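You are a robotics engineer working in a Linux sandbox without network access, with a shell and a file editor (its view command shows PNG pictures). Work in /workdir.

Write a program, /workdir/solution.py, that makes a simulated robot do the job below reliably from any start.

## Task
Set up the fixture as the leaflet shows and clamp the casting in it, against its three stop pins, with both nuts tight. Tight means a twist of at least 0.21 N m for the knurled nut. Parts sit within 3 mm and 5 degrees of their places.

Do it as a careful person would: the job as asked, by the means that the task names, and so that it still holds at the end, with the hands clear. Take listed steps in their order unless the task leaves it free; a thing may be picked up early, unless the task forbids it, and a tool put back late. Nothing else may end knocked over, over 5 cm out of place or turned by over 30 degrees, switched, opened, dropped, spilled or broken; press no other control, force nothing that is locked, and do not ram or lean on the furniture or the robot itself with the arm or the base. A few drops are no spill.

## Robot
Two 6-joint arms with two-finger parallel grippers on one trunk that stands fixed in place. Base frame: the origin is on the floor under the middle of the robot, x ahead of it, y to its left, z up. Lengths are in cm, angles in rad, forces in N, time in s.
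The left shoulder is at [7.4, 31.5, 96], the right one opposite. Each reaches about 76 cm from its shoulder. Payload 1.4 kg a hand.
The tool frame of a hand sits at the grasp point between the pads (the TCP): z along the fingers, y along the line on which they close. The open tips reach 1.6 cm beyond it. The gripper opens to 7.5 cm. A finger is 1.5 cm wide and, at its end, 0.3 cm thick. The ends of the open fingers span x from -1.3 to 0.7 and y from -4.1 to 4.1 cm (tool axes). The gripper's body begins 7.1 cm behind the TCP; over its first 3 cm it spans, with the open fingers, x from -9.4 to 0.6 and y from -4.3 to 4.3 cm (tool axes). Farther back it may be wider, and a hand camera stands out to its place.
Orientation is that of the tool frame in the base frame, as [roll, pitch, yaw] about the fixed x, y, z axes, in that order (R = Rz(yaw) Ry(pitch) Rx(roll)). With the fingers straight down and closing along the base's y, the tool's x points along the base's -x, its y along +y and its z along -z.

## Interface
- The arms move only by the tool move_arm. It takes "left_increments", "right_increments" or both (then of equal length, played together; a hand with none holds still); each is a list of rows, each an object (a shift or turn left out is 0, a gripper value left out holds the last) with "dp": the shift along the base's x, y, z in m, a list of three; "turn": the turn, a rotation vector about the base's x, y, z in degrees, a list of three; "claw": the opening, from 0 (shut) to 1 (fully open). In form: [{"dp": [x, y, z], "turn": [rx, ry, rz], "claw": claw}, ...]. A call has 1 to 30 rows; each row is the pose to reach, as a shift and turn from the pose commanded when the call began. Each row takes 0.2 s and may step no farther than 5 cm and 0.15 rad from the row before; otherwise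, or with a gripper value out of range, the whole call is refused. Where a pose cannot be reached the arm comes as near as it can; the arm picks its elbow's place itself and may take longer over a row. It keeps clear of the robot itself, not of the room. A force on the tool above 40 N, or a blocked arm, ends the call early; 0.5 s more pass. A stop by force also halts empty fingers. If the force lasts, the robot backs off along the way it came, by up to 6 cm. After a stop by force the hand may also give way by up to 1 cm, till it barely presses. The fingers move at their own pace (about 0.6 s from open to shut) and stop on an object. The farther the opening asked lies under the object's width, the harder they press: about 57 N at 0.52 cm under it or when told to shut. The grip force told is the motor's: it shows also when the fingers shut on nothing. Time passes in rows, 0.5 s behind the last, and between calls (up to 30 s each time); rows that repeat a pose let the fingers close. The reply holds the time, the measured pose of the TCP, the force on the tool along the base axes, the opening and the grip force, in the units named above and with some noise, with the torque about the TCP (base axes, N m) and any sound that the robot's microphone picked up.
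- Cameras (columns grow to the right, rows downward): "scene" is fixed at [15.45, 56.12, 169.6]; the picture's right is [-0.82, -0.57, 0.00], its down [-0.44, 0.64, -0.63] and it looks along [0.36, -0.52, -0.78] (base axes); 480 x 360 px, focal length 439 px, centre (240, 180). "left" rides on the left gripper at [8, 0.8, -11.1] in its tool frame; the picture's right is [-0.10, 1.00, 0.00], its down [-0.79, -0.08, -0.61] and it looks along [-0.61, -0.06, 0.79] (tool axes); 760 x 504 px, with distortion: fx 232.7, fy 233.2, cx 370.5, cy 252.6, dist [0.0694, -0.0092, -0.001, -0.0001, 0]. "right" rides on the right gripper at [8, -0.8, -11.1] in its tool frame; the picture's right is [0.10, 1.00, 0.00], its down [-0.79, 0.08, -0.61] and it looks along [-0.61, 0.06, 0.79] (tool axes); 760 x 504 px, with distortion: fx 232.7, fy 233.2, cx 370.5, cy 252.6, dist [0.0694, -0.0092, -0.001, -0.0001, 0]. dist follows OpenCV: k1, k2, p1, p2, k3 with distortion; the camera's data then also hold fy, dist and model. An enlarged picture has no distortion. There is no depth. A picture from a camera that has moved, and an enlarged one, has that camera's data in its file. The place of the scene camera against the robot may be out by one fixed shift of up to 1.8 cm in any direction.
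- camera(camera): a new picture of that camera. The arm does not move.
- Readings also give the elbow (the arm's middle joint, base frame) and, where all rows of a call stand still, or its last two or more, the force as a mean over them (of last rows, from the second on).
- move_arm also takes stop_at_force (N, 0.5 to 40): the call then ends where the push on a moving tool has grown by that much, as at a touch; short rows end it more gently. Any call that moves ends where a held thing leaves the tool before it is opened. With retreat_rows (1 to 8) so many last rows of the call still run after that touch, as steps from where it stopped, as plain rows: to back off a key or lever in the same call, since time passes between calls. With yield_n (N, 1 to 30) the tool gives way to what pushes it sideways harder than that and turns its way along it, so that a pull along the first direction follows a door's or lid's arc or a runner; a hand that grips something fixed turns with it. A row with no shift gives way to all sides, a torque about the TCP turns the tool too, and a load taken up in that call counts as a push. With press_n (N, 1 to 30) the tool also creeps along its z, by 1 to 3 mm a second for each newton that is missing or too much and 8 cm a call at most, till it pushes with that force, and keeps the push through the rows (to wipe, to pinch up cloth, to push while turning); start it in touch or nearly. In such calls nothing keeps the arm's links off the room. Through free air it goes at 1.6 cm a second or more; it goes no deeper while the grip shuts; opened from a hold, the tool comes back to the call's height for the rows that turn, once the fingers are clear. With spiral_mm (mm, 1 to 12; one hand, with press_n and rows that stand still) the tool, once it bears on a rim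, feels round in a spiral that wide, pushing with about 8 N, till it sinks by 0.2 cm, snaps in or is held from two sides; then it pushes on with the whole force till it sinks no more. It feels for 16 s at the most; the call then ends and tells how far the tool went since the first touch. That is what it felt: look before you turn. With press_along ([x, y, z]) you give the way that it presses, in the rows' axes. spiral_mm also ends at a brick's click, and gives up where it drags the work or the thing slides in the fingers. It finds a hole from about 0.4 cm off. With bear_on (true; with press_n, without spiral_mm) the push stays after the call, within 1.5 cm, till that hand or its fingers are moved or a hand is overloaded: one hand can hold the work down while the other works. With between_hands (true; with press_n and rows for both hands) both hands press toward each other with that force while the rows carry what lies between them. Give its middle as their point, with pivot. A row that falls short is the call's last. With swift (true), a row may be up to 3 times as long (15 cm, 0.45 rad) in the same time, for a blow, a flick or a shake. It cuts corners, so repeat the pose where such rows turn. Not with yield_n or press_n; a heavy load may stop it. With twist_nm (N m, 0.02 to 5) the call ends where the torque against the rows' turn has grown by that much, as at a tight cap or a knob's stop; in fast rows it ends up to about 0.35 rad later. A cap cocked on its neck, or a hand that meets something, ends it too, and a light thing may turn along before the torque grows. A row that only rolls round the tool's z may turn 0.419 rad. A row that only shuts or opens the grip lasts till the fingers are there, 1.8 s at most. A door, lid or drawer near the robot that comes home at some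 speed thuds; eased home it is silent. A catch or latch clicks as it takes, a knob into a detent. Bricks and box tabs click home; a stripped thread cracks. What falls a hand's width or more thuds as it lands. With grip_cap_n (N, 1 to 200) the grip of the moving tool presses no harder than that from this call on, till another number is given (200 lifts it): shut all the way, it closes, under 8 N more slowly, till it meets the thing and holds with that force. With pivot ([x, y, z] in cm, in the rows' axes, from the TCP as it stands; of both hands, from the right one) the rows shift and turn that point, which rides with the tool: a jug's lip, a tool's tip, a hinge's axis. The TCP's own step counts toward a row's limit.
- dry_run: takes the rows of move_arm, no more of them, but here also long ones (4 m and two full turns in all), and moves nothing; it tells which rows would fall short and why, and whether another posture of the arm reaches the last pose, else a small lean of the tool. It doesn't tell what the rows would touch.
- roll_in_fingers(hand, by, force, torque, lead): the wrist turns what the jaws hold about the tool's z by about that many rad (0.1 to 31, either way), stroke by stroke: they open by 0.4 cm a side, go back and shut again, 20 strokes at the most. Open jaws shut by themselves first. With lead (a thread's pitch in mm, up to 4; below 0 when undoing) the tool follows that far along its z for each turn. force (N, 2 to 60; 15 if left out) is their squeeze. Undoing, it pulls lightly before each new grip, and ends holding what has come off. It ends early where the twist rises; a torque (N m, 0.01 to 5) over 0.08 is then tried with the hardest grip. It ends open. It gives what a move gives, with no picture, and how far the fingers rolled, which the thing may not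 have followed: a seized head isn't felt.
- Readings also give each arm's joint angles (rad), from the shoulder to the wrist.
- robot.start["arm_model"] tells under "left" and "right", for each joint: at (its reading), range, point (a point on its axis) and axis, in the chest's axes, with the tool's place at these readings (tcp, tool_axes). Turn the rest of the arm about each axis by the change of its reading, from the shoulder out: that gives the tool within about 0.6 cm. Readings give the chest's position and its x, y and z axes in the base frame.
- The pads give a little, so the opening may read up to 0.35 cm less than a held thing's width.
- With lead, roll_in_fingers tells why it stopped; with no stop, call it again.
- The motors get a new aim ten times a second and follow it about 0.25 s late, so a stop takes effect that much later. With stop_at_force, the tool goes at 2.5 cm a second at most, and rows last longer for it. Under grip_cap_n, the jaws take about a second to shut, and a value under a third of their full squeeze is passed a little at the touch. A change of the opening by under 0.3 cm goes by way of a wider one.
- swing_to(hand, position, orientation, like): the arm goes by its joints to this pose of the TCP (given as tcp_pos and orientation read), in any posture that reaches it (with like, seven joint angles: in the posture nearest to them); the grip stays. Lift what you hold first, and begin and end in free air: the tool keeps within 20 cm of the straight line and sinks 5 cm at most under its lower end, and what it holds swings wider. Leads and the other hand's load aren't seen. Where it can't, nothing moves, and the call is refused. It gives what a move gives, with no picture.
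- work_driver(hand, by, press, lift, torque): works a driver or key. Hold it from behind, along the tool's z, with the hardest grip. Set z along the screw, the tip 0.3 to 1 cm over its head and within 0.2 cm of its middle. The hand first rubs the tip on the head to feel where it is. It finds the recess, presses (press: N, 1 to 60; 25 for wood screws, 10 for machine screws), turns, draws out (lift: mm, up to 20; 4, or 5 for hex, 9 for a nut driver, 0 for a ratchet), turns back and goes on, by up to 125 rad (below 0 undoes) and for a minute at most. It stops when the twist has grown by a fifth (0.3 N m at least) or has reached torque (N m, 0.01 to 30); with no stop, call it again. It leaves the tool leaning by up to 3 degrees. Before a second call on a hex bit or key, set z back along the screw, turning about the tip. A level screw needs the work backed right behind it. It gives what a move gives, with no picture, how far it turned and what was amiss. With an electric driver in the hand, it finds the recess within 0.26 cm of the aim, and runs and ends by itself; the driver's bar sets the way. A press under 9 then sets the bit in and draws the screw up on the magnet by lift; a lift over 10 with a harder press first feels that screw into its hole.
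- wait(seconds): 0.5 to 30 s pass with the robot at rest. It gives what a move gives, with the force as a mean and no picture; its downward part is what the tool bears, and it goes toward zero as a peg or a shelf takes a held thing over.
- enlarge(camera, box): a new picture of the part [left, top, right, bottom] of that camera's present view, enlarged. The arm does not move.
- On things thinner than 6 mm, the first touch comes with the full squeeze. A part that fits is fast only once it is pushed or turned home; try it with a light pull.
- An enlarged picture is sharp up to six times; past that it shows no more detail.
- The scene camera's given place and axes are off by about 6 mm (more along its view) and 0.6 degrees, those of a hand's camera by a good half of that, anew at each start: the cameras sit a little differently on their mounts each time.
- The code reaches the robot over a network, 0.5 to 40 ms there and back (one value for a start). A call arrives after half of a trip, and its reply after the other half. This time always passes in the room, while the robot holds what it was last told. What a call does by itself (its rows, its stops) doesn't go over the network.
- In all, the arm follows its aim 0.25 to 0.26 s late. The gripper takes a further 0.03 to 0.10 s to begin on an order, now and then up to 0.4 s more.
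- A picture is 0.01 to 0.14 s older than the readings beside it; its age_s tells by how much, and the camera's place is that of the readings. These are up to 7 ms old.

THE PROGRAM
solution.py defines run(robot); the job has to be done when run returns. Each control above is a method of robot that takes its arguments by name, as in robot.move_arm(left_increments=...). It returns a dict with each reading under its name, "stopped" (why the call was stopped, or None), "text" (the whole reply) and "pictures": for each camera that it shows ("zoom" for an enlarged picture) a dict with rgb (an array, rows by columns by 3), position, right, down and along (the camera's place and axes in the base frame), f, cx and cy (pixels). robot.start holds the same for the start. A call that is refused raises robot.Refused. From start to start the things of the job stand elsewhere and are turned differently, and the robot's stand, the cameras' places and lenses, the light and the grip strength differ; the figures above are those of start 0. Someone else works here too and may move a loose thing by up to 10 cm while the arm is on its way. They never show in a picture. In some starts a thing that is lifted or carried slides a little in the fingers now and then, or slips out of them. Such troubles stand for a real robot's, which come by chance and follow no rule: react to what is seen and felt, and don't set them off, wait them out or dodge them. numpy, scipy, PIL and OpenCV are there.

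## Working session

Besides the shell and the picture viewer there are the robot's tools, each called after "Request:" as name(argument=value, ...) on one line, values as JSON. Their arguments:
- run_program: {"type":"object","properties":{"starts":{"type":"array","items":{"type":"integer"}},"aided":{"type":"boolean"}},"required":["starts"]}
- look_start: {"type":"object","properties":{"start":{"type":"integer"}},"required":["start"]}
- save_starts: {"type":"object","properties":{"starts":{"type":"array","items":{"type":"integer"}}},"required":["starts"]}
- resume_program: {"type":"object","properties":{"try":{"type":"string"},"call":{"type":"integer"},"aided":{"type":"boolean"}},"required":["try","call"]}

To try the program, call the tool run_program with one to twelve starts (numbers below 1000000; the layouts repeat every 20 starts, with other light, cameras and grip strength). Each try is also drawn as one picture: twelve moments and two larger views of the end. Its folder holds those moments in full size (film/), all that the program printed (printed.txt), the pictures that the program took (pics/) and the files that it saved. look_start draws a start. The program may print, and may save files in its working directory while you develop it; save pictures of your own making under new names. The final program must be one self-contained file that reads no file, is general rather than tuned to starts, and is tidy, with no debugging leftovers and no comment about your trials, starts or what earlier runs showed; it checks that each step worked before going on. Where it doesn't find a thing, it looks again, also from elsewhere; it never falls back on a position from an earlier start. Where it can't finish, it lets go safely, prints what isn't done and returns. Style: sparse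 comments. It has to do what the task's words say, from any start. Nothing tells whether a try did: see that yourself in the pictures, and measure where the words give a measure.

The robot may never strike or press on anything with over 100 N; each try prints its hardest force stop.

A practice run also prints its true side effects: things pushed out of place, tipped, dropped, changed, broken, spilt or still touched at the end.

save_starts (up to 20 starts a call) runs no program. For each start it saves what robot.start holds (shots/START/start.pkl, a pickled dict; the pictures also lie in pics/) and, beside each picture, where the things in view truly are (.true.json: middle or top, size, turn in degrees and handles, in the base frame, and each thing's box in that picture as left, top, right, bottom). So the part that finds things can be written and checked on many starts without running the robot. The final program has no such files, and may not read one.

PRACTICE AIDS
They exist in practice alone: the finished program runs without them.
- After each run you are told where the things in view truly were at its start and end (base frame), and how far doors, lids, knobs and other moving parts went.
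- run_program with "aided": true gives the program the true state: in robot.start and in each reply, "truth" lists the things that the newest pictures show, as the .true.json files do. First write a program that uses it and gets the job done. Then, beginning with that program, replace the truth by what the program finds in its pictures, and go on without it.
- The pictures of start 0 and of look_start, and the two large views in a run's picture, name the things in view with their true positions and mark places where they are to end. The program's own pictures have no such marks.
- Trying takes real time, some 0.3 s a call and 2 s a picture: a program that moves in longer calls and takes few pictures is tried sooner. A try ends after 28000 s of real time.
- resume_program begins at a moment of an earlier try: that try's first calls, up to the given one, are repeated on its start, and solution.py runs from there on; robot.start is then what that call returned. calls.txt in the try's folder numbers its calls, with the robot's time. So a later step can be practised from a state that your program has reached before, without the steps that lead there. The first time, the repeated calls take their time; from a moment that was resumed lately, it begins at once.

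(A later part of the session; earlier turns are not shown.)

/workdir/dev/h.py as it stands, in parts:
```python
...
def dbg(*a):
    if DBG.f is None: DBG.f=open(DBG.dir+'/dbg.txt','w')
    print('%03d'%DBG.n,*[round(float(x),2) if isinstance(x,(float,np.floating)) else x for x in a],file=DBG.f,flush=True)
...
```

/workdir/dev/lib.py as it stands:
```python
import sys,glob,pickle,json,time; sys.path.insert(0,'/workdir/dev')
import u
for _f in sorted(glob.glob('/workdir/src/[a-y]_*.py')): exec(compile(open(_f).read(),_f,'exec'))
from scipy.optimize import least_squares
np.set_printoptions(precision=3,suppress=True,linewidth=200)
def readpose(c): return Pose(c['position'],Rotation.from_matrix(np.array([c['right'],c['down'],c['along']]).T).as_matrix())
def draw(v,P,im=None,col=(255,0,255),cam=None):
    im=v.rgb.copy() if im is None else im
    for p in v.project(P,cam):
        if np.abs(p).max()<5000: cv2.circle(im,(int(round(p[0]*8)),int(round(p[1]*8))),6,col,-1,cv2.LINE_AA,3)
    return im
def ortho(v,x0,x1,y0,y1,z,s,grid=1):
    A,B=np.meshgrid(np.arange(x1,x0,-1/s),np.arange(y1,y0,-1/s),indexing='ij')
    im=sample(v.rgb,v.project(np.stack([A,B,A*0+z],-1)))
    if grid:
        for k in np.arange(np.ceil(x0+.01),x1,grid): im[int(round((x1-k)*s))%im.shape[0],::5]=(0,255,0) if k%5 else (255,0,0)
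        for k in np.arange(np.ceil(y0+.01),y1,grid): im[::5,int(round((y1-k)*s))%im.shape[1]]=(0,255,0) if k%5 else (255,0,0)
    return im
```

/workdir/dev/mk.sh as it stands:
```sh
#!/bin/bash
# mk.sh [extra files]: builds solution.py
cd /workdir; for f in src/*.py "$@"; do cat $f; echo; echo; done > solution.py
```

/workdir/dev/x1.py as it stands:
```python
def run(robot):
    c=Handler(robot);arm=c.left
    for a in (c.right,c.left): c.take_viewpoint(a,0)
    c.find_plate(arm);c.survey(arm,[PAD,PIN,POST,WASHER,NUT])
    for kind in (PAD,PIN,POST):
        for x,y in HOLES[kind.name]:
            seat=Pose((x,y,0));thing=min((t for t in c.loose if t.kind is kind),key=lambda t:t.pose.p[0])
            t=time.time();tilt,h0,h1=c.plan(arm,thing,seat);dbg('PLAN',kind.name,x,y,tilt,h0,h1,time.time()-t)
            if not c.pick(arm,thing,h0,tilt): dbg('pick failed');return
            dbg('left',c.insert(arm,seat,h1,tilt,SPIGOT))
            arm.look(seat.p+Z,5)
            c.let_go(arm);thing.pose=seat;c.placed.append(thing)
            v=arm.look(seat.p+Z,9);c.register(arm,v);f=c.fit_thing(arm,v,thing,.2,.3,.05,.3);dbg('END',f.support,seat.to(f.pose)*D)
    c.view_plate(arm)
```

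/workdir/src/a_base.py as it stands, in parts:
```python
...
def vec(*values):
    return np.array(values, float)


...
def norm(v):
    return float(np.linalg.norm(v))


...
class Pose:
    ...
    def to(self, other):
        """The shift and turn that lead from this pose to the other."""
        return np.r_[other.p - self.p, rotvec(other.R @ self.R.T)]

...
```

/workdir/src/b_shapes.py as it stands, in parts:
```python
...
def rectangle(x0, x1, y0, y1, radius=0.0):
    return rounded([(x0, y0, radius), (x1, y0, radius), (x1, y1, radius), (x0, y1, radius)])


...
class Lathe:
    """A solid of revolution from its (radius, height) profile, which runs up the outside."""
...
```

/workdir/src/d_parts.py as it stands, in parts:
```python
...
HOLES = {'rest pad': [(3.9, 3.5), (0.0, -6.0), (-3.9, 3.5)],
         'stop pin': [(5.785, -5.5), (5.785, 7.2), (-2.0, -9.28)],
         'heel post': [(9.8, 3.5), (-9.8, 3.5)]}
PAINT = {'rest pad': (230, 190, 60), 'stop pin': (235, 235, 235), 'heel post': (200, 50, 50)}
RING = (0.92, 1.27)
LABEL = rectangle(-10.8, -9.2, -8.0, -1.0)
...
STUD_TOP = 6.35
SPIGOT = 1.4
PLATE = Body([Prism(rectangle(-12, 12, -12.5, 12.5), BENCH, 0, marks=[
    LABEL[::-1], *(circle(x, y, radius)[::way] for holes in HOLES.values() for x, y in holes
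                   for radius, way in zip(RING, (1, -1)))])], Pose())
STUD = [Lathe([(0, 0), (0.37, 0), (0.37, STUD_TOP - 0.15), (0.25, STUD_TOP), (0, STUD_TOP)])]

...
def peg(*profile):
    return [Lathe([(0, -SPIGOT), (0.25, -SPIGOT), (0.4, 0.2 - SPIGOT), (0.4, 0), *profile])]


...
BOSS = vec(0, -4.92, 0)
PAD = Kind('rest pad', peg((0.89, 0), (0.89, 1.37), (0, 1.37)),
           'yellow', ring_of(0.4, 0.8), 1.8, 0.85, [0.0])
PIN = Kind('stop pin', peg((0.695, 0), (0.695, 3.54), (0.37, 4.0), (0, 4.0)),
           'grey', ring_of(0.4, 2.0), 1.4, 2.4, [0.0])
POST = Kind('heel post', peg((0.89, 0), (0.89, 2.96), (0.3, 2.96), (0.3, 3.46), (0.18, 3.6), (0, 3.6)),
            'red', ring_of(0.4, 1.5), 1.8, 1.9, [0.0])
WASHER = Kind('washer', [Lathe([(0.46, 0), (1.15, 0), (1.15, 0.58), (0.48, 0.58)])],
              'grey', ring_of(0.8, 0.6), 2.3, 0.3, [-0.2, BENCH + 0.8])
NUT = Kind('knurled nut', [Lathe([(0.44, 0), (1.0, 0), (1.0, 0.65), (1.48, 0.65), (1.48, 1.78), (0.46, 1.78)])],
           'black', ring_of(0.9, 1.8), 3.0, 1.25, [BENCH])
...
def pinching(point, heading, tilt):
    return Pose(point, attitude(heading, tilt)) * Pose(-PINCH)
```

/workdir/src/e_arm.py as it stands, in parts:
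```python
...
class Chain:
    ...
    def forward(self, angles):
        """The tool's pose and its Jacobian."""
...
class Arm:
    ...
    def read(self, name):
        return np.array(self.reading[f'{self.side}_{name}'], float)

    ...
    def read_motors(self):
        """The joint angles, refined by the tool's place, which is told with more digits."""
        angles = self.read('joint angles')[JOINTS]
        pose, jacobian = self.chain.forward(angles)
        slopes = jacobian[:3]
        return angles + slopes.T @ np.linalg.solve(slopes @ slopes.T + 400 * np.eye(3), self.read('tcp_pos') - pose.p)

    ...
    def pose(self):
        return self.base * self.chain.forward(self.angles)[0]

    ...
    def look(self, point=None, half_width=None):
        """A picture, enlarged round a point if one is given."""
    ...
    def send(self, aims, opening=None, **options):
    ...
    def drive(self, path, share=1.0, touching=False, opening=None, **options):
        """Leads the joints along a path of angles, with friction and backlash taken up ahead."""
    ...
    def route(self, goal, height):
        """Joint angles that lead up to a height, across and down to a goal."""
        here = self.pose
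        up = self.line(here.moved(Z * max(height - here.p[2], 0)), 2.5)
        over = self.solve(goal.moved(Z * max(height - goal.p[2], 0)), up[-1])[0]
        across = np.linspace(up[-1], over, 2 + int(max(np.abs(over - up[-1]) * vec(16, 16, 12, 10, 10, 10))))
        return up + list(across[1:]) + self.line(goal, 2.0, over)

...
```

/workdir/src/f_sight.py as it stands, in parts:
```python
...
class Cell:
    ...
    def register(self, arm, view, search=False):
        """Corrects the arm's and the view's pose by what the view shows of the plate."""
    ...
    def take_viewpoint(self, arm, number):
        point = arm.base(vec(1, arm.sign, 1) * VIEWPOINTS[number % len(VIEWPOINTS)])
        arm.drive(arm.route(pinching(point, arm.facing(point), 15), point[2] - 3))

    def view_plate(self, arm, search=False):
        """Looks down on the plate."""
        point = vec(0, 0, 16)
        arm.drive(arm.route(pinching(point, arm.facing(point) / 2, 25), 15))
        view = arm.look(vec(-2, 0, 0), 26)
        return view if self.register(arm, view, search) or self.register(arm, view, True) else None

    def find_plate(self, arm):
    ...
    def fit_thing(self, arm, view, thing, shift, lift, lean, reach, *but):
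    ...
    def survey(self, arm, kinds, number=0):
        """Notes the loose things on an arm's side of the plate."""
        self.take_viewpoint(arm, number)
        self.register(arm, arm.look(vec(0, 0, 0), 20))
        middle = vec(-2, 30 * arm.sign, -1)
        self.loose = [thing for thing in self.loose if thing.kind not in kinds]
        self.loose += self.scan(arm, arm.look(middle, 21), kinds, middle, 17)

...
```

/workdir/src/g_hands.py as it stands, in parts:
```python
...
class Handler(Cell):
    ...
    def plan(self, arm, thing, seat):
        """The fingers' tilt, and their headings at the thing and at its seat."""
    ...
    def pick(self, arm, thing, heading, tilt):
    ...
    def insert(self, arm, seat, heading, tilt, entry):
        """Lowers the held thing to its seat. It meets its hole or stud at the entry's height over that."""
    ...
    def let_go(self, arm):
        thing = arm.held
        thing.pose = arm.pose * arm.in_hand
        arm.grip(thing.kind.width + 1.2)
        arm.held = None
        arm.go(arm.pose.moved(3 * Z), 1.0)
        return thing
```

View /workdir/runs/010_start0/film.png

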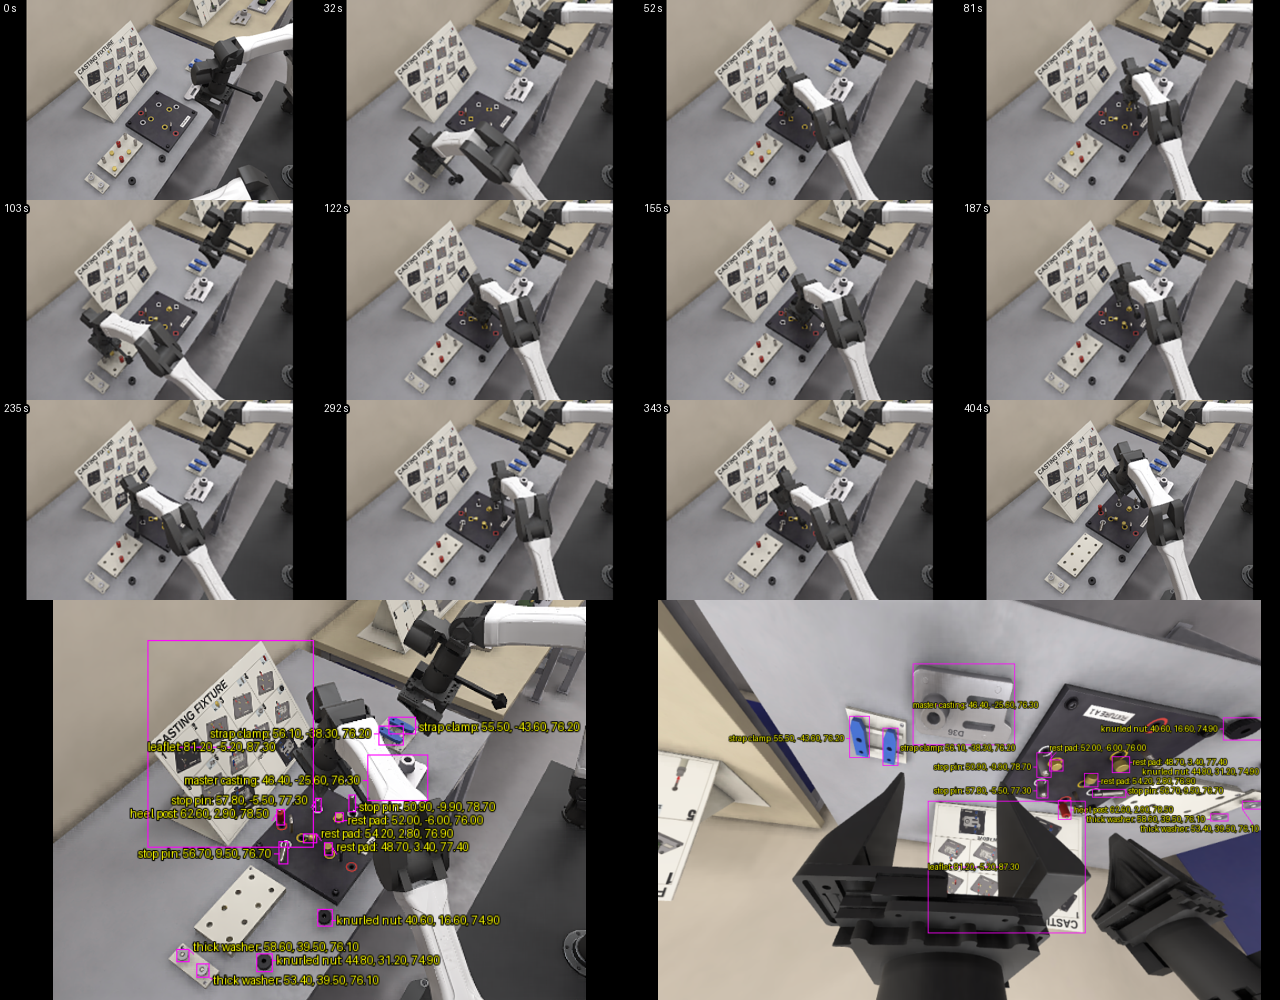

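```bash
cd /workdir; head -120 runs/010_start0/dbg.txt; cat dev/replay.py dev/pic.py dev/mont.py dev/jl.py
```

```text
004  cal l True 0.91 122 [ 0.11  0.48 -0.37 -0.27  0.06  0.09]
007  reg l True 0.93 487 [-0.69  2.58 -0.14 -0.38 -0.31  3.25]
009  reg l True 0.71 593 [-1.07 -0.41  0.41 -1.38 -0.87  0.11]
010  scan 4.14 rest pad [ 1.27 22.82  0.  ] -0 s1.00 m1.83; rest pad [ 1.26 31.83  0.01] 0 s0.98 m1.79; rest pad [ 6.75 27.33  0.01] 0 s0.98 m1.78; knurled nut [-7.19 31.28 -1.97] -0 s0.94 m1.71; knurled nut [-11.49  16.67  -1.97] 0 s0.81 m1.58; stop pin [ 1.29 18.29 -0.01] -0 s0.96 m1.58; stop pin [ 6.82 18.29 -0.  ] -0 s0.91 m1.47; heel post [ 1.33 27.32 -0.01] 0 s0.78 m1.47; heel post [ 6.87 22.79 -0.01] 0 s0.85 m1.44; stop pin [ 6.81 31.83 -0.  ] -0 s0.94 m1.38; washer [ 1.37 39.57 -0.2 ] -0 s0.77 m1.30; washer [ 2.18 39.88 -1.2 ] -0 s0.75 m1.29; washer [ 7.58 39.88 -1.19] -0 s0.73 m1.19
010 PLAN rest pad 3.9 3.5 23 1.62 1.92 1.29
012  again rest pad True 0.0 [-0.08 -0.25 -0.03 -0.54 -0.1   0.  ]
013   go [ 0.05 -0.14  0.13 -0.03 -0.4   0.12] F [0.1 0.7 1.8]
014   go [-0.    0.13 -0.05  0.1   0.18  0.16] F [0.4 0.8 1.3]
015  again rest pad True 0.76 [-0.09  0.18  0.04  0.53  0.5   0.  ]
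016   nudge [-0.09  0.31 -0.51] -> [-0.02  0.15 -0.01] [-1.1  0.   0. ]
017   nudge [-0.02  0.15 -0.01] -> [-0.    0.16  0.03] [-1.1 -0.  -0.3]
018   nudge [-0.    0.16  0.03] -> [0.01 0.13 0.03] [-1.3 -0.  -0.3]
019   nudge [0.01 0.13 0.03] -> [0.01 0.14 0.03] [-1.3 -0.  -0.5]
020   nudge [0.01 0.14 0.03] -> [0.01 0.1  0.02] [-1.6 -0.  -0.6]
021   grip 0 1.64 57.0 [ 0.04  0.16  0.02  0.75 -0.1   0.22]
022   go [-0.01  0.01  0.17  0.02 -0.12  0.  ] F [-0.6  0.  -2.6]
024  reg l True 0.93 296 [ 0.16  0.16 -0.13  0.56 -0.11 -0.18]
024  held True 0.71 51 [-0.04  0.04  0.02 -0.21  0.45  0.09] at [4.18 3.24 2.69] 0.85
025   go [ 0.63 -0.32  0.09 -0.81 -1.37  0.18] F [ 4.8 -2.9 -0.6]
026  reg l True 0.62 157 [ 0.01  0.07 -0.04  0.02  0.04  0.1 ]
026  held True 0.69 85 [ 0.01 -0.05 -0.05 -0.59  1.2   0.28] at [3.15 3.9  0.61] 3.01
027   nudge [ 0.75 -0.4  -0.31] -> [-0.49  0.14  0.18] [-0.1 -1.1 -0.6]
028   nudge [-0.49  0.14  0.18] -> [ 0.12 -0.19  0.22] [-0.7 -2.4 -0.5]
029   nudge [ 0.12 -0.19  0.22] -> [ 0.31 -0.15  0.22] [-0.5 -2.8 -0.5]
030   nudge [ 0.31 -0.15  0.22] -> [-0.33  0.22 -0.75] [ 0.2 -1.7 -0.1]
031   nudge [-0.33  0.22 -0.75] -> [-0.04  0.02  0.29] [-0.3 -2.2  0.3]
032  reg l True 0.6 154 [ 0.09 -0.01  0.06 -0.06 -0.21  0.05]
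032  held True 0.54 67 [ 0.06  0.   -0.07 -0.27  0.87  0.13] at [3.94 3.47 0.12] 2.91
033   nudge [-0.04  0.03 -0.42] -> [-0.06  0.03 -0.39] [-0.4 -2.8 -0.2]
034   go [-0.09  0.03 -1.68  0.06  0.47  0.05] F [ 5.  -3.1  7.9]
034 left 1.49
036   grip 3.0 3.05 0.1 [ 0.02 -0.01  0.1  -0.03 -0.06  0.  ]
037   go [ 0.39 -0.27  1.84 -0.9  -1.44  0.07] F [-2.8  1.5 -1.1]
038  reg l True 0.77 432 [-0.06  0.04 -0.14  0.1   0.14  0.03]
038 END 0.27 [-0.    0.06 -0.04  0.71  0.12  0.  ]
038 PLAN rest pad 0.0 -6.0 26 -9.12 -38.11 1.52
040  again rest pad True 0.0 [-0.15 -0.09 -0.18 -0.01 -0.64 -0.  ]
041   go [ 0.11 -0.07  0.18  0.04 -0.4  -0.1 ] F [ 1.2 -0.6  1.7]
042   go [ 0.01 -0.06 -0.07 -0.03 -0.08 -0.11] F [0.9 0.5 1.8]
043  again rest pad True 0.77 [ 0.06  0.16 -0.02 -0.36 -0.32  0.  ]
044   nudge [ 0.07  0.11 -0.59] -> [ 0.07  0.04 -0.  ] [-0.3 -0.2 -0. ]
045   grip 0 1.67 57.2 [ 0.07  0.02 -0.02  0.12 -0.2  -0.06]
046   go [ 0.04 -0.05  0.13 -0.25 -0.58 -0.08] F [-0.7 -0.9 -1.8]
048  reg l True 0.91 290 [ 0.07  0.14 -0.03  0.1   0.05 -0.12]
048  held True 0.73 57 [-0.06  0.01  0.08  0.05  1.92 -0.02] at [ 0.16 -6.1   2.2 ] 1.76
049   go [-0.02  0.04  0.5   0.06  0.04 -0.01] F [ 6.1 -5.1 -0.4]
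050  reg l True 0.69 225 [ 0.01  0.03 -0.06  0.06  0.08  0.06]
050  held True 0.63 85 [ 0.16 -0.05 -0.22  0.52  1.57 -0.25] at [-0.23 -5.89  0.26] 1.71
051   nudge [ 0.23 -0.11  0.04] -> [ 0.02  0.01 -0.02] [-0.4 -1.   0.4]
052  reg l True 0.68 226 [-0.   -0.01  0.01 -0.02  0.01  0.  ]
052  held True 0.6 80 [-0.01  0.    0.01 -0.09 -0.25  0.05] at [-0.   -6.03  0.32] 0.83
053   nudge [ 0.    0.03 -0.62] -> [ 0.16 -0.01 -0.27] [-0.5 -1.   0.7]
054   go [ 0.07 -0.04 -1.56  0.14 -0.07  0.26] F [-1.1  0.   3.3]
054 left 1.37
056   grip 3.0 2.98 0.1 [ 0.59 -0.36  0.22 -0.85 -1.49  0.13]
057   go [ 0.68 -0.54  1.68 -1.65 -1.96  0.27] F [ 7.1 -6.  -1.4]
058  reg l True 0.93 329 [0.01 0.03 0.   0.   0.04 0.03]
058 END 0.79 [-0.16  0.12  0.12 -0.54  0.87  0.  ]
058 PLAN rest pad -3.9 3.5 14 -3.33 -2.27 0.75
060  again rest pad True 0.0 [-0.24  0.1  -0.31  0.55  0.11  0.  ]
061   go [-0.27  0.02 -0.04 -0.29  0.67 -0.08] F [ 2.2 -0.7  1.3]
062   go [ 0.05 -0.11 -0.12  0.03  0.01 -0.1 ] F [ 3.8 -1.6  0.6]
063  again rest pad True 0.81 [ 0.05  0.18  0.02 -0.18 -0.59 -0.  ]
064   nudge [ 0.1   0.08 -0.6 ] -> [ 0.14 -0.01  0.01] [ 0.  -0.1 -0.1]
065   nudge [ 0.14 -0.01  0.01] -> [ 0.19 -0.03  0.15] [-0.  -0.4 -0.1]
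066   nudge [ 0.19 -0.03  0.15] -> [-0.06 -0.01  0.13] [0.  0.1 0.2]
067   nudge [-0.06 -0.01  0.13] -> [ 0.02 -0.01  0.02] [ 0.  -0.4  0.1]
068   grip 0 1.68 56.8 [ 0.    0.02 -0.   -0.05 -0.01  0.15]
069   go [ 0.26 -0.03  0.93 -0.05 -0.82 -0.02] F [-1.5  0.2 -1.8]
071  reg l True 0.8 445 [-0.03 -0.29  0.16 -0.11 -0.16  0.08]
071  held True 0.83 24 [-0.07 -0.   -0.02 -0.05 -1.5   0.01] at [-3.99  3.08  2.29] 1.52
072   go [ 0.1  -0.09  0.43 -0.16 -0.31 -0.01] F [-5.1  2.9  0.2]
073  reg l False 0.42 95 [0. 0. 0. 0. 0. 0.]
073  held True 0.52 34 [ 0.12  0.09 -0.01 -0.26  2.79  0.04] at [-4.2   3.7   0.26] 3.14
074   nudge [ 0.3  -0.2   0.04] -> [-0.06  0.04 -0.04] [-0.1 -2.5 -0.2]
075   nudge [-0.06  0.04 -0.04] -> [-0.09  0.03 -0.04] [-0.2 -2.5  0.1]
076   nudge [-0.09  0.03 -0.04] -> [ 0.04  0.   -0.01] [-0.2 -2.8 -0.1]
077   nudge [ 0.04  0.   -0.01] -> [-0.06  0.03  0.02] [-0.1 -2.7  0.3]
078   nudge [-0.06  0.03  0.02] -> [ 0.04 -0.06  0.11] [-0.2 -2.9  0.3]
079  reg l False 0.46 103 [0. 0. 0. 0. 0. 0.]
079  held True 0.63 40 [ 0.02  0.   -0.05  0.11  1.61 -0.03] at [-4.02  3.56  0.24] 4.53
080   nudge [ 0.12 -0.06  0.06] -> [ 0.18 -0.12  0.06] [-0.3 -4.7 -0.2]
081   nudge [ 0.18 -0.12  0.06] -> [ 0.03 -0.03  0.07] [-0.1 -4.4 -0.3]
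082   nudge [ 0.03 -0.03  0.07] -> [-0.09  0.03 -0.04] [ 0.  -4.2 -0.3]
083   nudge [-0.09  0.03 -0.04] -> [ 0.04 -0.06 -0.04] [-0.2 -4.5 -0.3]
084   nudge [ 0.04 -0.06 -0.04] -> [-0.   -0.   -0.11] [-0.  -4.4 -0.7]
085  reg l False 0.53 119 [0. 0. 0. 0. 0. 0.]
085  held True 0.61 37 [-0.   -0.01 -0.02 -0.21  0.22  0.06] at [-3.9   3.5   0.43] 4.64
086   nudge [ 0.   -0.   -0.13] -> [-0.02 -0.02 -0.12] [-0.3 -4.6 -0.6]
087   nudge [-0.02 -0.02 -0.12] -> [-0.01 -0.02 -0.12] [-0.3 -4.6 -0.7]
088   nudge [-0.01 -0.02 -0.12] -> [-0.07  0.03  0.1 ] [-0.3 -4.7 -0.7]
089   nudge [-0.07  0.03  0.1 ] -> [-0.02  0.02  0.08] [-0.4 -5.  -0.2]
090   nudge [-0.02  0.02  0.08] -> [-0.03 -0.02  0.05] [-0.5 -4.9  0.1]
091  reg l False 0.45 101 [0. 0. 0. 0. 0. 0.]
091  held True 0.64 41 [-0.05 -0.01  0.06 -0.14  1.02  0.04] at [-3.84  3.51  0.21] 5.94
092   nudge [-0.06 -0.01  0.09] -> [-0.02  0.04  0.11] [-0.5 -6.  -0.1]
093   nudge [-0.02  0.04  0.11] -> [ 0.16 -0.14  0.1 ] [-0.9 -6.4  0.4]
094   nudge [ 0.16 -0.14  0.1 ] -> [-0.08  0.03  0.1 ] [-0.5 -6.   0.2]
095   nudge [-0.08  0.03  0.1 ] -> [-0.11  0.03  0.13] [-0.4 -5.9  0.1]
096   nudge [-0.11  0.03  0.13] -> [-0.11  0.03  0.12] [-0.4 -5.9  0. ]
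097  reg l False 0.51 112 [0. 0. 0. 0. 0. 0.]
097  held True 0.59 36 [ 0.01 -0.01 -0.   -0.15 -0.14  0.04] at [-3.79  3.47  0.18] 5.76
098   nudge [-0.11  0.03  0.12] -> [-0.1   0.03  0.11] [-0.6 -5.7  0. ]
099   nudge [-0.1   0.03  0.11] -> [-0.04  0.04  0.11] [-0.5 -5.9  0. ]
100   nudge [-0.04  0.04  0.11] -> [ 0.21 -0.17 -0.02] [-1.  -6.4  0.1]
101   nudge [ 0.21 -0.17 -0.02] -> [-0.17  0.09 -0.05] [-0.5 -5.7 -0.2]
102   nudge [-0.17  0.09 -0.05] -> [ 0.04  0.01 -0.25] [-0.7 -6.2 -0.2]
103   nudge [ 0.04  0.01 -0.85] -> [-0.34  0.13 -0.81] [-0.5 -5.4 -0.2]
104   go [-0.28  0.06 -1.72  0.61  0.56 -0.36] F [ 3.8 -1.9  5.9]
104 left 1.52
106   grip 3.0 2.95 0.1 [-0.02 -0.02  0.03 -0.08  0.06 -0.03]
107   go [ 0.48 -0.46  1.76 -1.5  -1.91 -0.03] F [-1.5  0.2 -2.4]
108  reg l True 0.74 422 [ 0.    0.09 -0.08  0.09  0.22  0.03]
108 END 0.5 [-0.02  0.06 -0.03  0.6  -0.34  0.  ]
108 PLAN stop pin 5.79 -5.5 38 -14.31 -19.52 2.78
110  again stop pin True 0.46 [ 0.15 -0.02 -0.2   0.17  0.53 -0.  ]
111   go [-0.01 -0.07 -0.1  -0.05 -0.03 -0.04] F [1.2 1.1 2.2]
112   go [-0.1  -0.03  0.21  0.11  0.09 -0.22] F [-0.1  0.1  1.5]
113  again stop pin True 0.82 [ 0.02  0.02 -0.01 -0.08 -0.14  0.  ]
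114   nudge [-0.08 -0.01 -0.3 ] -> [-0.02 -0.01 -0.05] [ 0.  -0.1  0. ]
# replay.py run_dir [solution]: feeds recorded replies to the current solution
import sys,pickle,glob,os,shutil,numpy as np
from PIL import Image
d=sys.argv[1];start,log=pickle.load(open(d+'/log.pkl','rb'))
PICS=sorted((f for f in glob.glob(d+'/pics/*.png') if '/000_' not in f),key=lambda f:int(os.path.basename(f).split('_')[0]))
class End(BaseException): pass
class R:
    Refused=type('Refused',(Exception,),{})
    def __init__(s): s.start=start;s.i=0
    def __getattr__(s,name):
        def call(**k):
            if name in('camera','enlarge'):
                while s.i<len(log) and log[s.i][0]=='move_arm' and os.environ.get('SKIP'): s.i+=1
            if s.i>=len(log) or log[s.i][0]!=name: print('replay ends at',s.i,name);raise End
            r=dict(log[s.i][2]);s.i+=1
            if r.get('pictures'): r['pictures']={c:dict(p,rgb=np.array(Image.open(PICS.pop(0)).convert('RGB'))) for c,p in r['pictures'].items()}
            return r
        return call
g={};exec(compile(open('/workdir/solution.py').read(),'solution.py','exec'),g)
shutil.rmtree('/tmp/rp',ignore_errors=True);os.makedirs('/tmp/rp');g['DBG'].dir='/tmp/rp'
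try: g['run'](R())
except End: pass
if os.environ.get('KEEP'):
    pickle.dump({n:(v.pose.p,v.pose.R) for n,(v,a) in g['DBG'].views.items()}|{a.side:(a.mount.p,a.mount.R) for v,a in g['DBG'].views.values()},open(d+'/views.pkl','wb'))
import sys,glob,os,pickle
sys.path.insert(0,'/workdir/dev')
def pics(d):
    start,log=pickle.load(open(d+'/log.pkl','rb'))
    P=sorted((f for f in glob.glob(d+'/pics/*.png') if '/000_' not in f),key=lambda f:int(os.path.basename(f).split('_')[0]))
    return dict(zip([n+1 for n,l in enumerate(log) if l[2].get('pictures')],P))
if __name__=='__main__':
    import u
    P=pics(sys.argv[1]);u.montage([P[int(n)] for n in sys.argv[4:]],cols=int(sys.argv[2]),scale=float(sys.argv[3]))
import sys; sys.path.insert(0,'/workdir/dev')
from u import *
montage(sys.argv[3:],cols=int(sys.argv[1]),scale=float(sys.argv[2]))
# jl.py run a b: per call joint motion and lead (deg)
exec(open('/workdir/dev/lib.py').read())
def joints(run,side='left'):
    start,log=pickle.load(open(run+'/log.pkl','rb'))
    class R: pass
    R.start=start;a=Arm(R,side,Pose());aim=a.chain.forward(a.aim)[0];q=a.aim.copy();out=[];a.chain.low-=.3;a.chain.high+=.3
    for n,(name,k,r) in enumerate(log):
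        if name!='move_arm' or side+'_increments' not in k: continue
        Q=[]
        for row in k[side+'_increments']:
            g=aim.moved(np.array(row['dp'])*100,np.radians(row['turn']));q=a.chain.solve(g,q)[0];Q.append(q)
        aim=g;a.reading=r;out.append((n+1,np.array(Q),a.read_motors(),a.read('wrist_force'),a.read('torque'),r['t']))
    return a,out
if __name__=='__main__':
    a,o=joints(sys.argv[1],sys.argv[4] if len(sys.argv)>4 else 'left');np.set_printoptions(precision=2,formatter={'float':lambda x:'%6.2f'%x})
    for p,c in zip(o,o[1:]):
        if int(sys.argv[2])<=c[0]<=int(sys.argv[3]): print('%3d'%c[0],'mv',np.degrees(c[2]-p[2]),'lead',np.degrees(c[1][-1]-c[2]),'elb %.2f'%c[2][2],len(c[1]))
```

```bash
cd /workdir; sed -n 120,200p runs/010_start0/dbg.txt | grep -v nudge | cut -c1-150; python dev/pic.py runs/010_start0 2 0.8 52 120 122 113; cat dev/shape.py dev/lib.py
```

```text
115   grip 0 1.29 57.1 [-0.01 -0.02 -0.01 -0.01  0.01 -0.16]
116   go [ 0.02 -0.03 -0.02 -0.1  -0.02 -0.07] F [ 2.6 -0.9 -2.5]
118  reg l True 0.77 192 [ 0.06  0.    0.07  0.4  -0.4  -0.12]
118  held True 0.66 90 [-0.02 -0.03  0.04  0.23  0.59 -0.18] at [ 5.9  -5.61  2.42] 0.42
119   go [ 0.21 -0.23  0.37 -0.37 -0.45 -0.17] F [ 8.9 -6.8 -1.4]
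120  reg l True 0.87 172 [-0.12  0.1  -0.12  0.11  0.36 -0.07]
120  held True 0.67 155 [ 0.    0.01  0.02 -0.39  0.44  0.32] at [ 5.4  -5.11  0.18] 1.53
126  reg l True 0.88 173 [ 0.04  0.03  0.06 -0.03 -0.09 -0.  ]
126  held True 0.61 141 [ 0.05  0.   -0.05  0.03  0.54 -0.03] at [ 5.78 -5.45  0.33] 0.55
128   go [ 0.08  0.03 -1.37 -0.33 -0.41 -0.35] F [-1.5 -0.4  6.6]
128 left 1.16
130   grip 2.6 2.58 0.0 [-0.07  0.05  0.07  0.18  0.25 -0.  ]
131   go [-0.09 -0.07  0.07 -0.06  0.03  0.12] F [-1.7  1.  -1.7]
132  reg l True 0.81 207 [ 0.04 -0.03 -0.01 -0.16 -0.   -0.07]
132 END 0.86 [-0.03  0.02  0.07  0.15 -0.06 -0.  ]
132 PLAN stop pin 5.79 7.2 26 1.45 -53.98 1.71
134  again stop pin True 0.27 [-0.03 -0.02 -0.32  0.81  0.25 -0.  ]
135   go [-0.07 -0.   -0.02 -0.04  0.2  -0.11] F [4.1 0.6 1.1]
136   go [ 0.12 -0.04  0.   -0.16  0.02  0.18] F [ 0.5 -1.2  1.1]
137  again stop pin True 0.83 [-0.03  0.27  0.01  0.1   0.29 -0.  ]
142   grip 0 1.27 57.3 [0.01 0.03 0.12 0.08 0.1  0.05]
143   go [ 0.1   0.01  0.25 -0.    0.01 -0.  ] F [-1.8  0.3 -3. ]
145  reg l True 0.87 223 [ 0.1  -0.06  0.24 -0.19 -0.27  0.26]
145  held True 0.73 101 [ 0.21 -0.02 -0.08  0.33  1.46 -0.17] at [5.64 7.18 2.45] 1.09
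146   go [-0.   -0.05 -0.11 -0.27 -0.31 -0.11] F [ 6.3 -2.7  0.2]
147  reg l True 0.77 271 [-0.02  0.09 -0.06  0.1   0.05  0.05]
147  held True 0.62 142 [-0.05 -0.03  0.08  0.31  0.53 -0.17] at [5.75 7.29 0.7 ] 1.12
153  reg l True 0.69 251 [ 0.05  0.02  0.05 -0.03 -0.13  0.04]
153  held True 0.69 158 [-0.01 -0.    0.02 -0.04  0.18  0.02] at [5.74 7.16 0.35] 0.93
159  reg l True 0.75 246 [-0.02 -0.02  0.01 -0.03  0.02 -0.02]
159  held True 0.66 152 [ 0.   -0.   -0.01  0.05 -0.11 -0.03] at [5.62 7.28 0.13] 1.52
165  reg l True 0.69 250 [ 0.01  0.03  0.01  0.05 -0.03  0.  ]
165  held True 0.67 155 [ 0.   -0.   -0.    0.07  0.04 -0.04] at [5.59 7.28 0.17] 1.37
171  reg l True 0.71 245 [-0.05  0.02 -0.05  0.03  0.14  0.05]
171  held True 0.61 141 [ 0.    0.    0.   -0.13  0.09  0.07] at [5.73 7.23 0.24] 0.96
178   go [-0.06 -0.   -1.5   0.76 -0.31 -0.12] F [ 5.1 -0.2  7.8]
178 left 1.3
180   grip 2.6 2.55 0.0 [ 0.1  -0.03 -0.75  0.29 -0.69  0.13]
181   go [-0.19 -0.   -0.18  0.15  0.84 -0.05] F [-1.1  0.1 -1.8]
182  reg l True 0.77 419 [-0.03 -0.06 -0.02 -0.05  0.04 -0.06]
182 END 0.26 [-0.19  0.   -0.13 -0.06  1.94  0.  ]
182 PLAN stop pin -2.0 -9.28 29 -12.76 -41.64 1.76
184  again stop pin True 0.4 [-0.05  0.02 -0.08  0.38  0.09 -0.  ]
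185   go [ 0.02 -0.01  0.02 -0.08 -0.07 -0.09] F [ 0.3 -0.3  2.2]
# multi-view parametric shape fit: make(params)->list of Body
def shapefit(views,make,x0,sig,reaches=(20,12,8,5,3,2),spacing=.12,csig=(1,1,1,.04,.04,.04),others=lambda i:()):
    x0=np.array(x0,float);sig=np.array(sig,float);n=len(x0);csig=np.array(csig)
    z=np.zeros(n+6*len(views));S=np.r_[sig,np.tile(csig,len(views))]
    def cam(z,i): y=z[n+6*i:n+6*i+6]*csig; return views[i].pose.moved(y[:3],y[3:])
    for reach in reaches:
        B=make(x0+z[:n]*sig);Bs=[make(x0+(z[:n]+.02*np.eye(n)[k])*sig) for k in range(n)]
        A=[];O=[];W=[]
        for i,v in enumerate(views):
            c=cam(z,i)
            for j,b in enumerate(B):
                P,T=b.edges(c.p,spacing,[o for o in B if o is not b]+list(others(i)))
                if not len(P): continue
                P,T=b.pose(P),T@b.pose.R.T
                px,nr=image_normals(v,P,T,c);k=v.shows(px)
                if k.sum()<2: continue
                P,T,px,nr=P[k],T[k],px[k],nr[k]
                o,s=edge_offsets(v,px,nr,reach,np.zeros(len(px),bool));J=np.zeros((len(P),len(z)))
                def allp(b): return b.pose(joined(s.edges(b.pose.inverse()(c.p),spacing) for s in b.solids)[0])
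                from scipy.spatial import cKDTree
                for m in range(n):
                    Q=allp(Bs[m][j]);Q=Q[cKDTree(Q).query(P)[1]];d=Q-P;d-=T*(d*T).sum(1)[:,None];d[np.linalg.norm(d,axis=1)>.1*sig[m]+.004]=0
                    J[:,m]=((v.project(P+d,c)-px)*nr).sum(1)/.02
                for m in range(6):
                    z2=z.copy();z2[n+6*i+m]+=1e-3;J[:,n+6*i+m]=((v.project(P,cam(z2,i))-px)*nr).sum(1)*1e3
                A.append(J);O.append(o);W.append(np.clip((s-.004)/.02,0,1))
        A=np.vstack(A);O=np.concatenate(O);W=np.concatenate(W);d=np.zeros(len(z));no=max(reach/4,.5)
        for w in (4,2,1,1):
            ww=W/(1+((O-A@d)/(w*no))**2)**2/(3*no)**2;N=A.T@(A*ww[:,None])+np.eye(len(z));d=np.linalg.solve(N,A.T@(ww*O)-z)
        z+=d
    print('x',x0+z[:n]*sig,'\nsd',np.sqrt(np.diag(np.linalg.inv(N)))[:n]*sig,'med',np.median(np.abs(O-A@d)))
    B=make(x0+z[:n]*sig);ims=[]
    for i,v in enumerate(views):
        c=cam(z,i);print(' cam',z[n+6*i:n+6*i+3]*csig[:3],np.degrees(z[n+6*i+3:n+6*i+6]*csig[3:]));v.pose=c
        ims.append(overlay(v,B,spacing))
    return x0+z[:n]*sig,ims
def overlay(v,B,spacing=.12):
    im=v.rgb.copy()
    for b in B: draw(v,b.pose(b.edges(v.pose.p,spacing,[o for o in B if o is not b])[0]),im)
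    return im
def pnp(v,P,px):
    P=np.array(P,float);px=np.array(px,float);p0=v.pose
    r=least_squares(lambda y:np.r_[(v.project(P,p0.moved(y[:3],y[3:]))-px).ravel(),y[:3]*.5,y[3:]*20],np.zeros(6));v.pose=p0.moved(r.x[:3],r.x[3:]);print('pnp',r.x,np.abs(r.fun).max())
def V(f): c=u.load(f); return View(c,readpose(c))
import sys,glob,pickle,json,time; sys.path.insert(0,'/workdir/dev')
import u
for _f in sorted(glob.glob('/workdir/src/[a-y]_*.py')): exec(compile(open(_f).read(),_f,'exec'))
from scipy.optimize import least_squares
np.set_printoptions(precision=3,suppress=True,linewidth=200)
def readpose(c): return Pose(c['position'],Rotation.from_matrix(np.array([c['right'],c['down'],c['along']]).T).as_matrix())
def draw(v,P,im=None,col=(255,0,255),cam=None):
    im=v.rgb.copy() if im is None else im
    for p in v.project(P,cam):
        if np.abs(p).max()<5000: cv2.circle(im,(int(round(p[0]*8)),int(round(p[1]*8))),6,col,-1,cv2.LINE_AA,3)
    return im
def ortho(v,x0,x1,y0,y1,z,s,grid=1):
    A,B=np.meshgrid(np.arange(x1,x0,-1/s),np.arange(y1,y0,-1/s),indexing='ij')
    im=sample(v.rgb,v.project(np.stack([A,B,A*0+z],-1)))
    if grid:
        for k in np.arange(np.ceil(x0+.01),x1,grid): im[int(round((x1-k)*s))%im.shape[0],::5]=(0,255,0) if k%5 else (255,0,0)
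        for k in np.arange(np.ceil(y0+.01),y1,grid): im[::5,int(round((y1-k)*s))%im.shape[1]]=(0,255,0) if k%5 else (255,0,0)
    return imTraceback (most recent call last):
  File "/workdir/dev/pic.py", line 9, in <module>
    P=pics(sys.argv[1]);u.montage([P[int(n)] for n in sys.argv[4:]],cols=int(sys.argv[2]),scale=float(sys.argv[3]))
                                   ~^^^^^^^^
KeyError: 122
```

View /tmp/m.png

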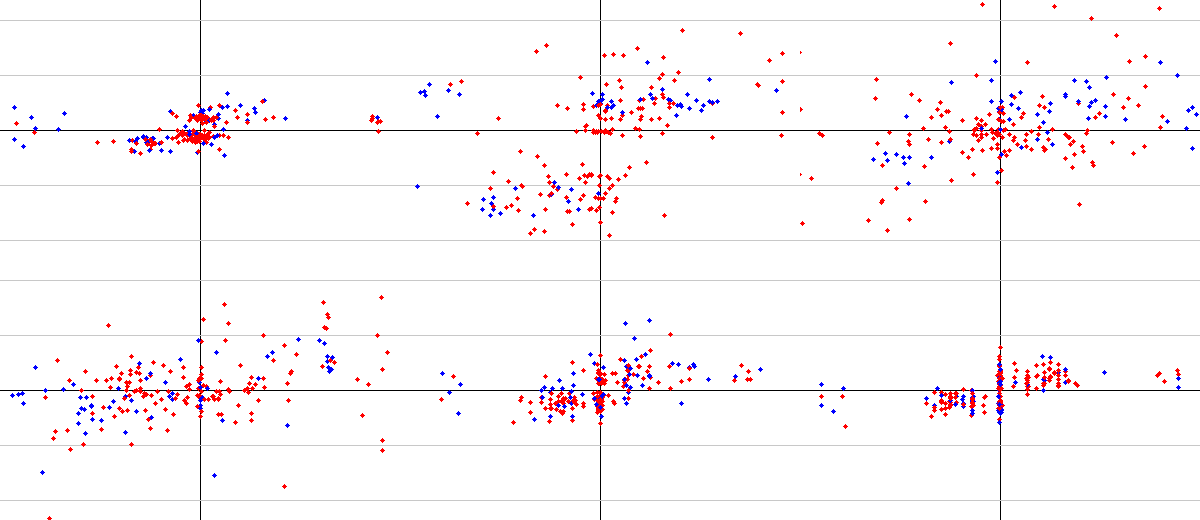

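```bash
cd /workdir; python dev/pic.py runs/010_start0 2 0.8 52 126 171 113
```

```text
(no output)
```

View /tmp/m.png

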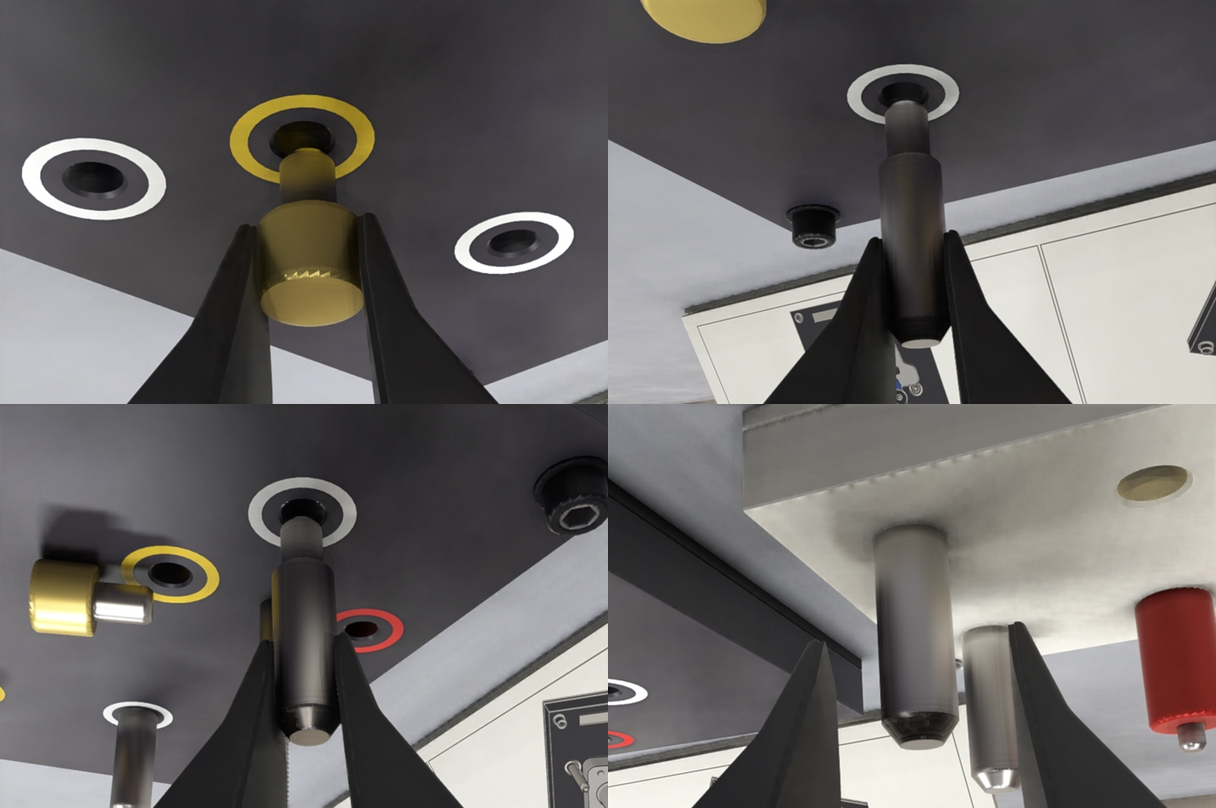

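```bash
cd /workdir; python - <<'E'
import re
p='src/d_parts.py';s=open(p).read()
s=s.replace("RING = (0.92, 1.27)","RING = (0.935, 1.26)")
s=s.replace("rectangle(-12, 12, -12.5, 12.5)","rectangle(-11.93, 11.93, -12.44, 12.44)")
s=s.replace("STUD = [Lathe([(0, 0), (0.37, 0), (0.37, STUD_TOP - 0.15), (0.25, STUD_TOP), (0, STUD_TOP)])]","STUD = [Lathe([(0, 0), (0.39, 0), (0.39, STUD_TOP - 0.15), (0.245, STUD_TOP), (0, STUD_TOP)])]")
s=s.replace("[Lathe([(0, -SPIGOT), (0.25, -SPIGOT), (0.4, 0.2 - SPIGOT), (0.4, 0), *profile])]","[Lathe([(0, -SPIGOT), (0.36, -SPIGOT), (0.485, 0.15 - SPIGOT), (0.485, 0), *profile])]")
s=s.replace("peg((0.89, 0), (0.89, 1.37), (0, 1.37))","peg((0.9, 0), (0.9, 1.38), (0, 1.38))")
s=s.replace("peg((0.695, 0), (0.695, 3.54),","peg((0.7, 0), (0.7, 3.54),")
s=s.replace("peg((0.89, 0), (0.89, 2.96), (0.3, 2.96),","peg((0.9, 0), (0.9, 2.97), (0.3, 2.97),")
open(p,'w').write(s)
E
dev/mk.sh dev/x1.py dev/h.py; time SKIP=1 python dev/replay.py runs/010_start0; grep -E "held|left|END" /tmp/rp/dbg.txt | cut -c1-140
```

```text
real	0m7.905s
user	0m7.844s
sys	0m0.426s
```

```bash
cd /workdir; cat /tmp/rp/dbg.txt | cut -c1-200; ls runs/010_start0 | head -5; ls runs/010_start0/pics | head -8
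```

```text
004  cal l True 0.91 122 [ 0.11  0.48 -0.37 -0.27  0.06  0.09]
007  reg l True 0.9 471 [-0.65  2.59 -0.23 -0.44 -0.3   3.15]
009  reg l True 0.77 654 [-1.07 -0.47  0.48 -1.25 -0.79  0.16]
010  scan 3.07 rest pad [ 1.32 31.79  0.  ] -0 s0.95 m1.79; rest pad [ 1.31 22.77 -0.01] -0 s1.00 m1.79; rest pad [ 6.79 27.29 -0.01] 0 s0.98 m1.75; knurled nut [-7.15 31.25 -1.98] -0 s0.94 m1.73; knu
010 PLAN rest pad 3.9 3.5 23 -9.27 1.78 1.37
012  again rest pad False 0.3 [0. 0. 0. 0. 0. 0.]
012 pick failed
calls.txt
dbg.txt
film
film.png
log.pkl
000_left.json
000_left.png
000_right.json
000_right.png
000_scene.json
000_scene.png
005_zoom.json
005_zoom.png
```

View /tmp/rp/o_012.jpg

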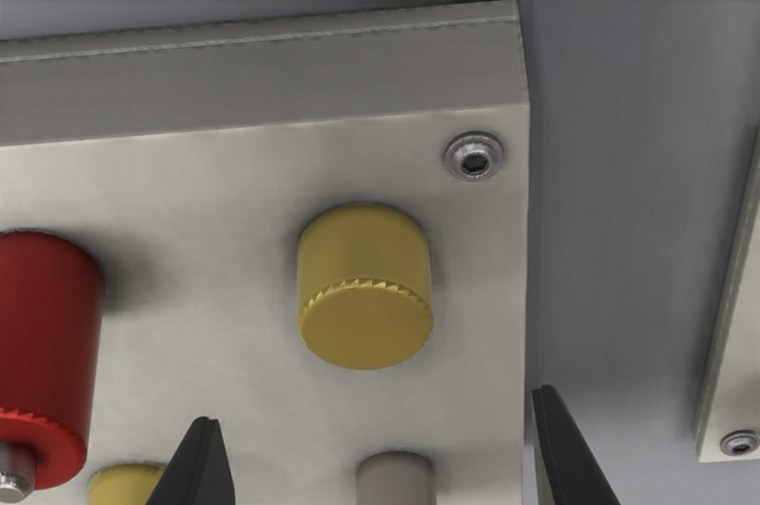

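```bash
cd /workdir; cat > /tmp/x1r.py <<'E'
def run(robot):
    c=Handler(robot);arm=c.left
    for a in (c.right,c.left): c.take_viewpoint(a,0)
    c.find_plate(arm);c.survey(arm,[PAD,PIN,POST,WASHER,NUT])
    order=[(1.26,31.83),(1.27,22.8),(6.75,27.3),(1.29,18.3),(6.81,31.83),(6.82,18.3),(1.33,27.3),(6.87,22.8)]
    for kind in (PAD,PIN,POST):
        for x,y in HOLES[kind.name]:
            o=order.pop(0)
            seat=Pose((x,y,0));thing=min((t for t in c.loose if t.kind is kind),key=lambda t:norm(t.pose.p[:2]-o))
            t=time.time();tilt,h0,h1=c.plan(arm,thing,seat);dbg('PLAN',kind.name,x,y,tilt,h0,h1,time.time()-t)
            if not c.pick(arm,thing,h0,tilt): dbg('pick failed');return
            dbg('left',c.insert(arm,seat,h1,tilt,SPIGOT))
            arm.look(seat.p+Z,5)
            c.let_go(arm);thing.pose=seat;c.placed.append(thing)
            v=arm.look(seat.p+Z,9);c.register(arm,v);f=c.fit_thing(arm,v,thing,.2,.3,.05,.3);dbg('END',f.support,seat.to(f.pose)*D)
    c.view_plate(arm)
E
dev/mk.sh /tmp/x1r.py dev/h.py; time SKIP=1 python dev/replay.py runs/010_start0; grep -E "held|left|END" /tmp/rp/dbg.txt | cut -c1-140
```

```text
replay ends at 34 move_arm
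024  held True 0.75 57 [-0.04  0.07 -0.02 -0.38  1.87  0.15] at [4.36 3.28 2.58] 0.81
026  held True 0.8 105 [ 0.02 -0.03 -0.03 -0.82  0.57  0.38] at [3.35 3.99 0.48] 2.92
032  held True 0.83 109 [-0.01 -0.01  0.01 -0.43  0.4   0.2 ] at [ 4.22  3.56 -0.04] 2.32
real	0m12.211s
user	0m11.811s
sys	0m0.576s
```

```bash
cd /workdir; cat > dev/x2.py <<'E'
def run(robot):
    c=Handler(robot);rng=np.random.default_rng(1)
    for a in (c.right,c.left): c.take_viewpoint(a,0)
    arm=c.left
    arm.base=Pose(-vec(52,-0.5,76))
    def sync(a):
        p=a.chain.forward(a.motors)[0]
        a.reading=robot.swing_to(hand=a.side,position=list(p.p),orientation=list(Rotation.from_matrix(p.R).as_euler('xyz')))
        dbg('SWING',a.reading['text'][:600])
        a.aim=a.motors.copy();a.motors=a.read_motors();dbg('lead',np.degrees(a.aim-a.motors))
    sync(arm)
    for k,(pt,h,t) in enumerate([((1,25,9),0,20),((9.8,3.5,10),-20,38),((-4,3.5,10),-30,15),((7,20,9),0,20),((5.8,-5.5,10),-30,42),((-9.8,3.5,10),-35,10),((3.9,3.5,10),-30,28)]):
        g=pinching(vec(*pt),h,t)
        arm.drive(arm.route(g,14));dbg('ROUTE',arm.pose.to(g)*D,'lead',np.degrees(arm.aim-arm.motors),'way',arm.way,'elb',arm.motors[2])
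        for i in range(9):
            d=rng.normal(size=6)*np.radians([1,1,2,2,2,2])*(1 if i<6 else .2)
            q=arm.angles+d if i%2==0 else arm.angles-last
            last=d;q[2]=max(q[2],.42)
            m=arm.motors;arm.drive([q]);dbg(' mv',np.degrees(arm.motors-m),'miss',np.degrees(q-arm.angles),'lead',np.degrees(arm.aim-arm.motors),'F',arm.read('wrist_force'))
        m=arm.motors;arm.send([arm.aim]*5);dbg(' still',np.degrees(arm.motors-m))
E
dev/mk.sh dev/x2.py dev/h.py
```

```text
(no output)
```

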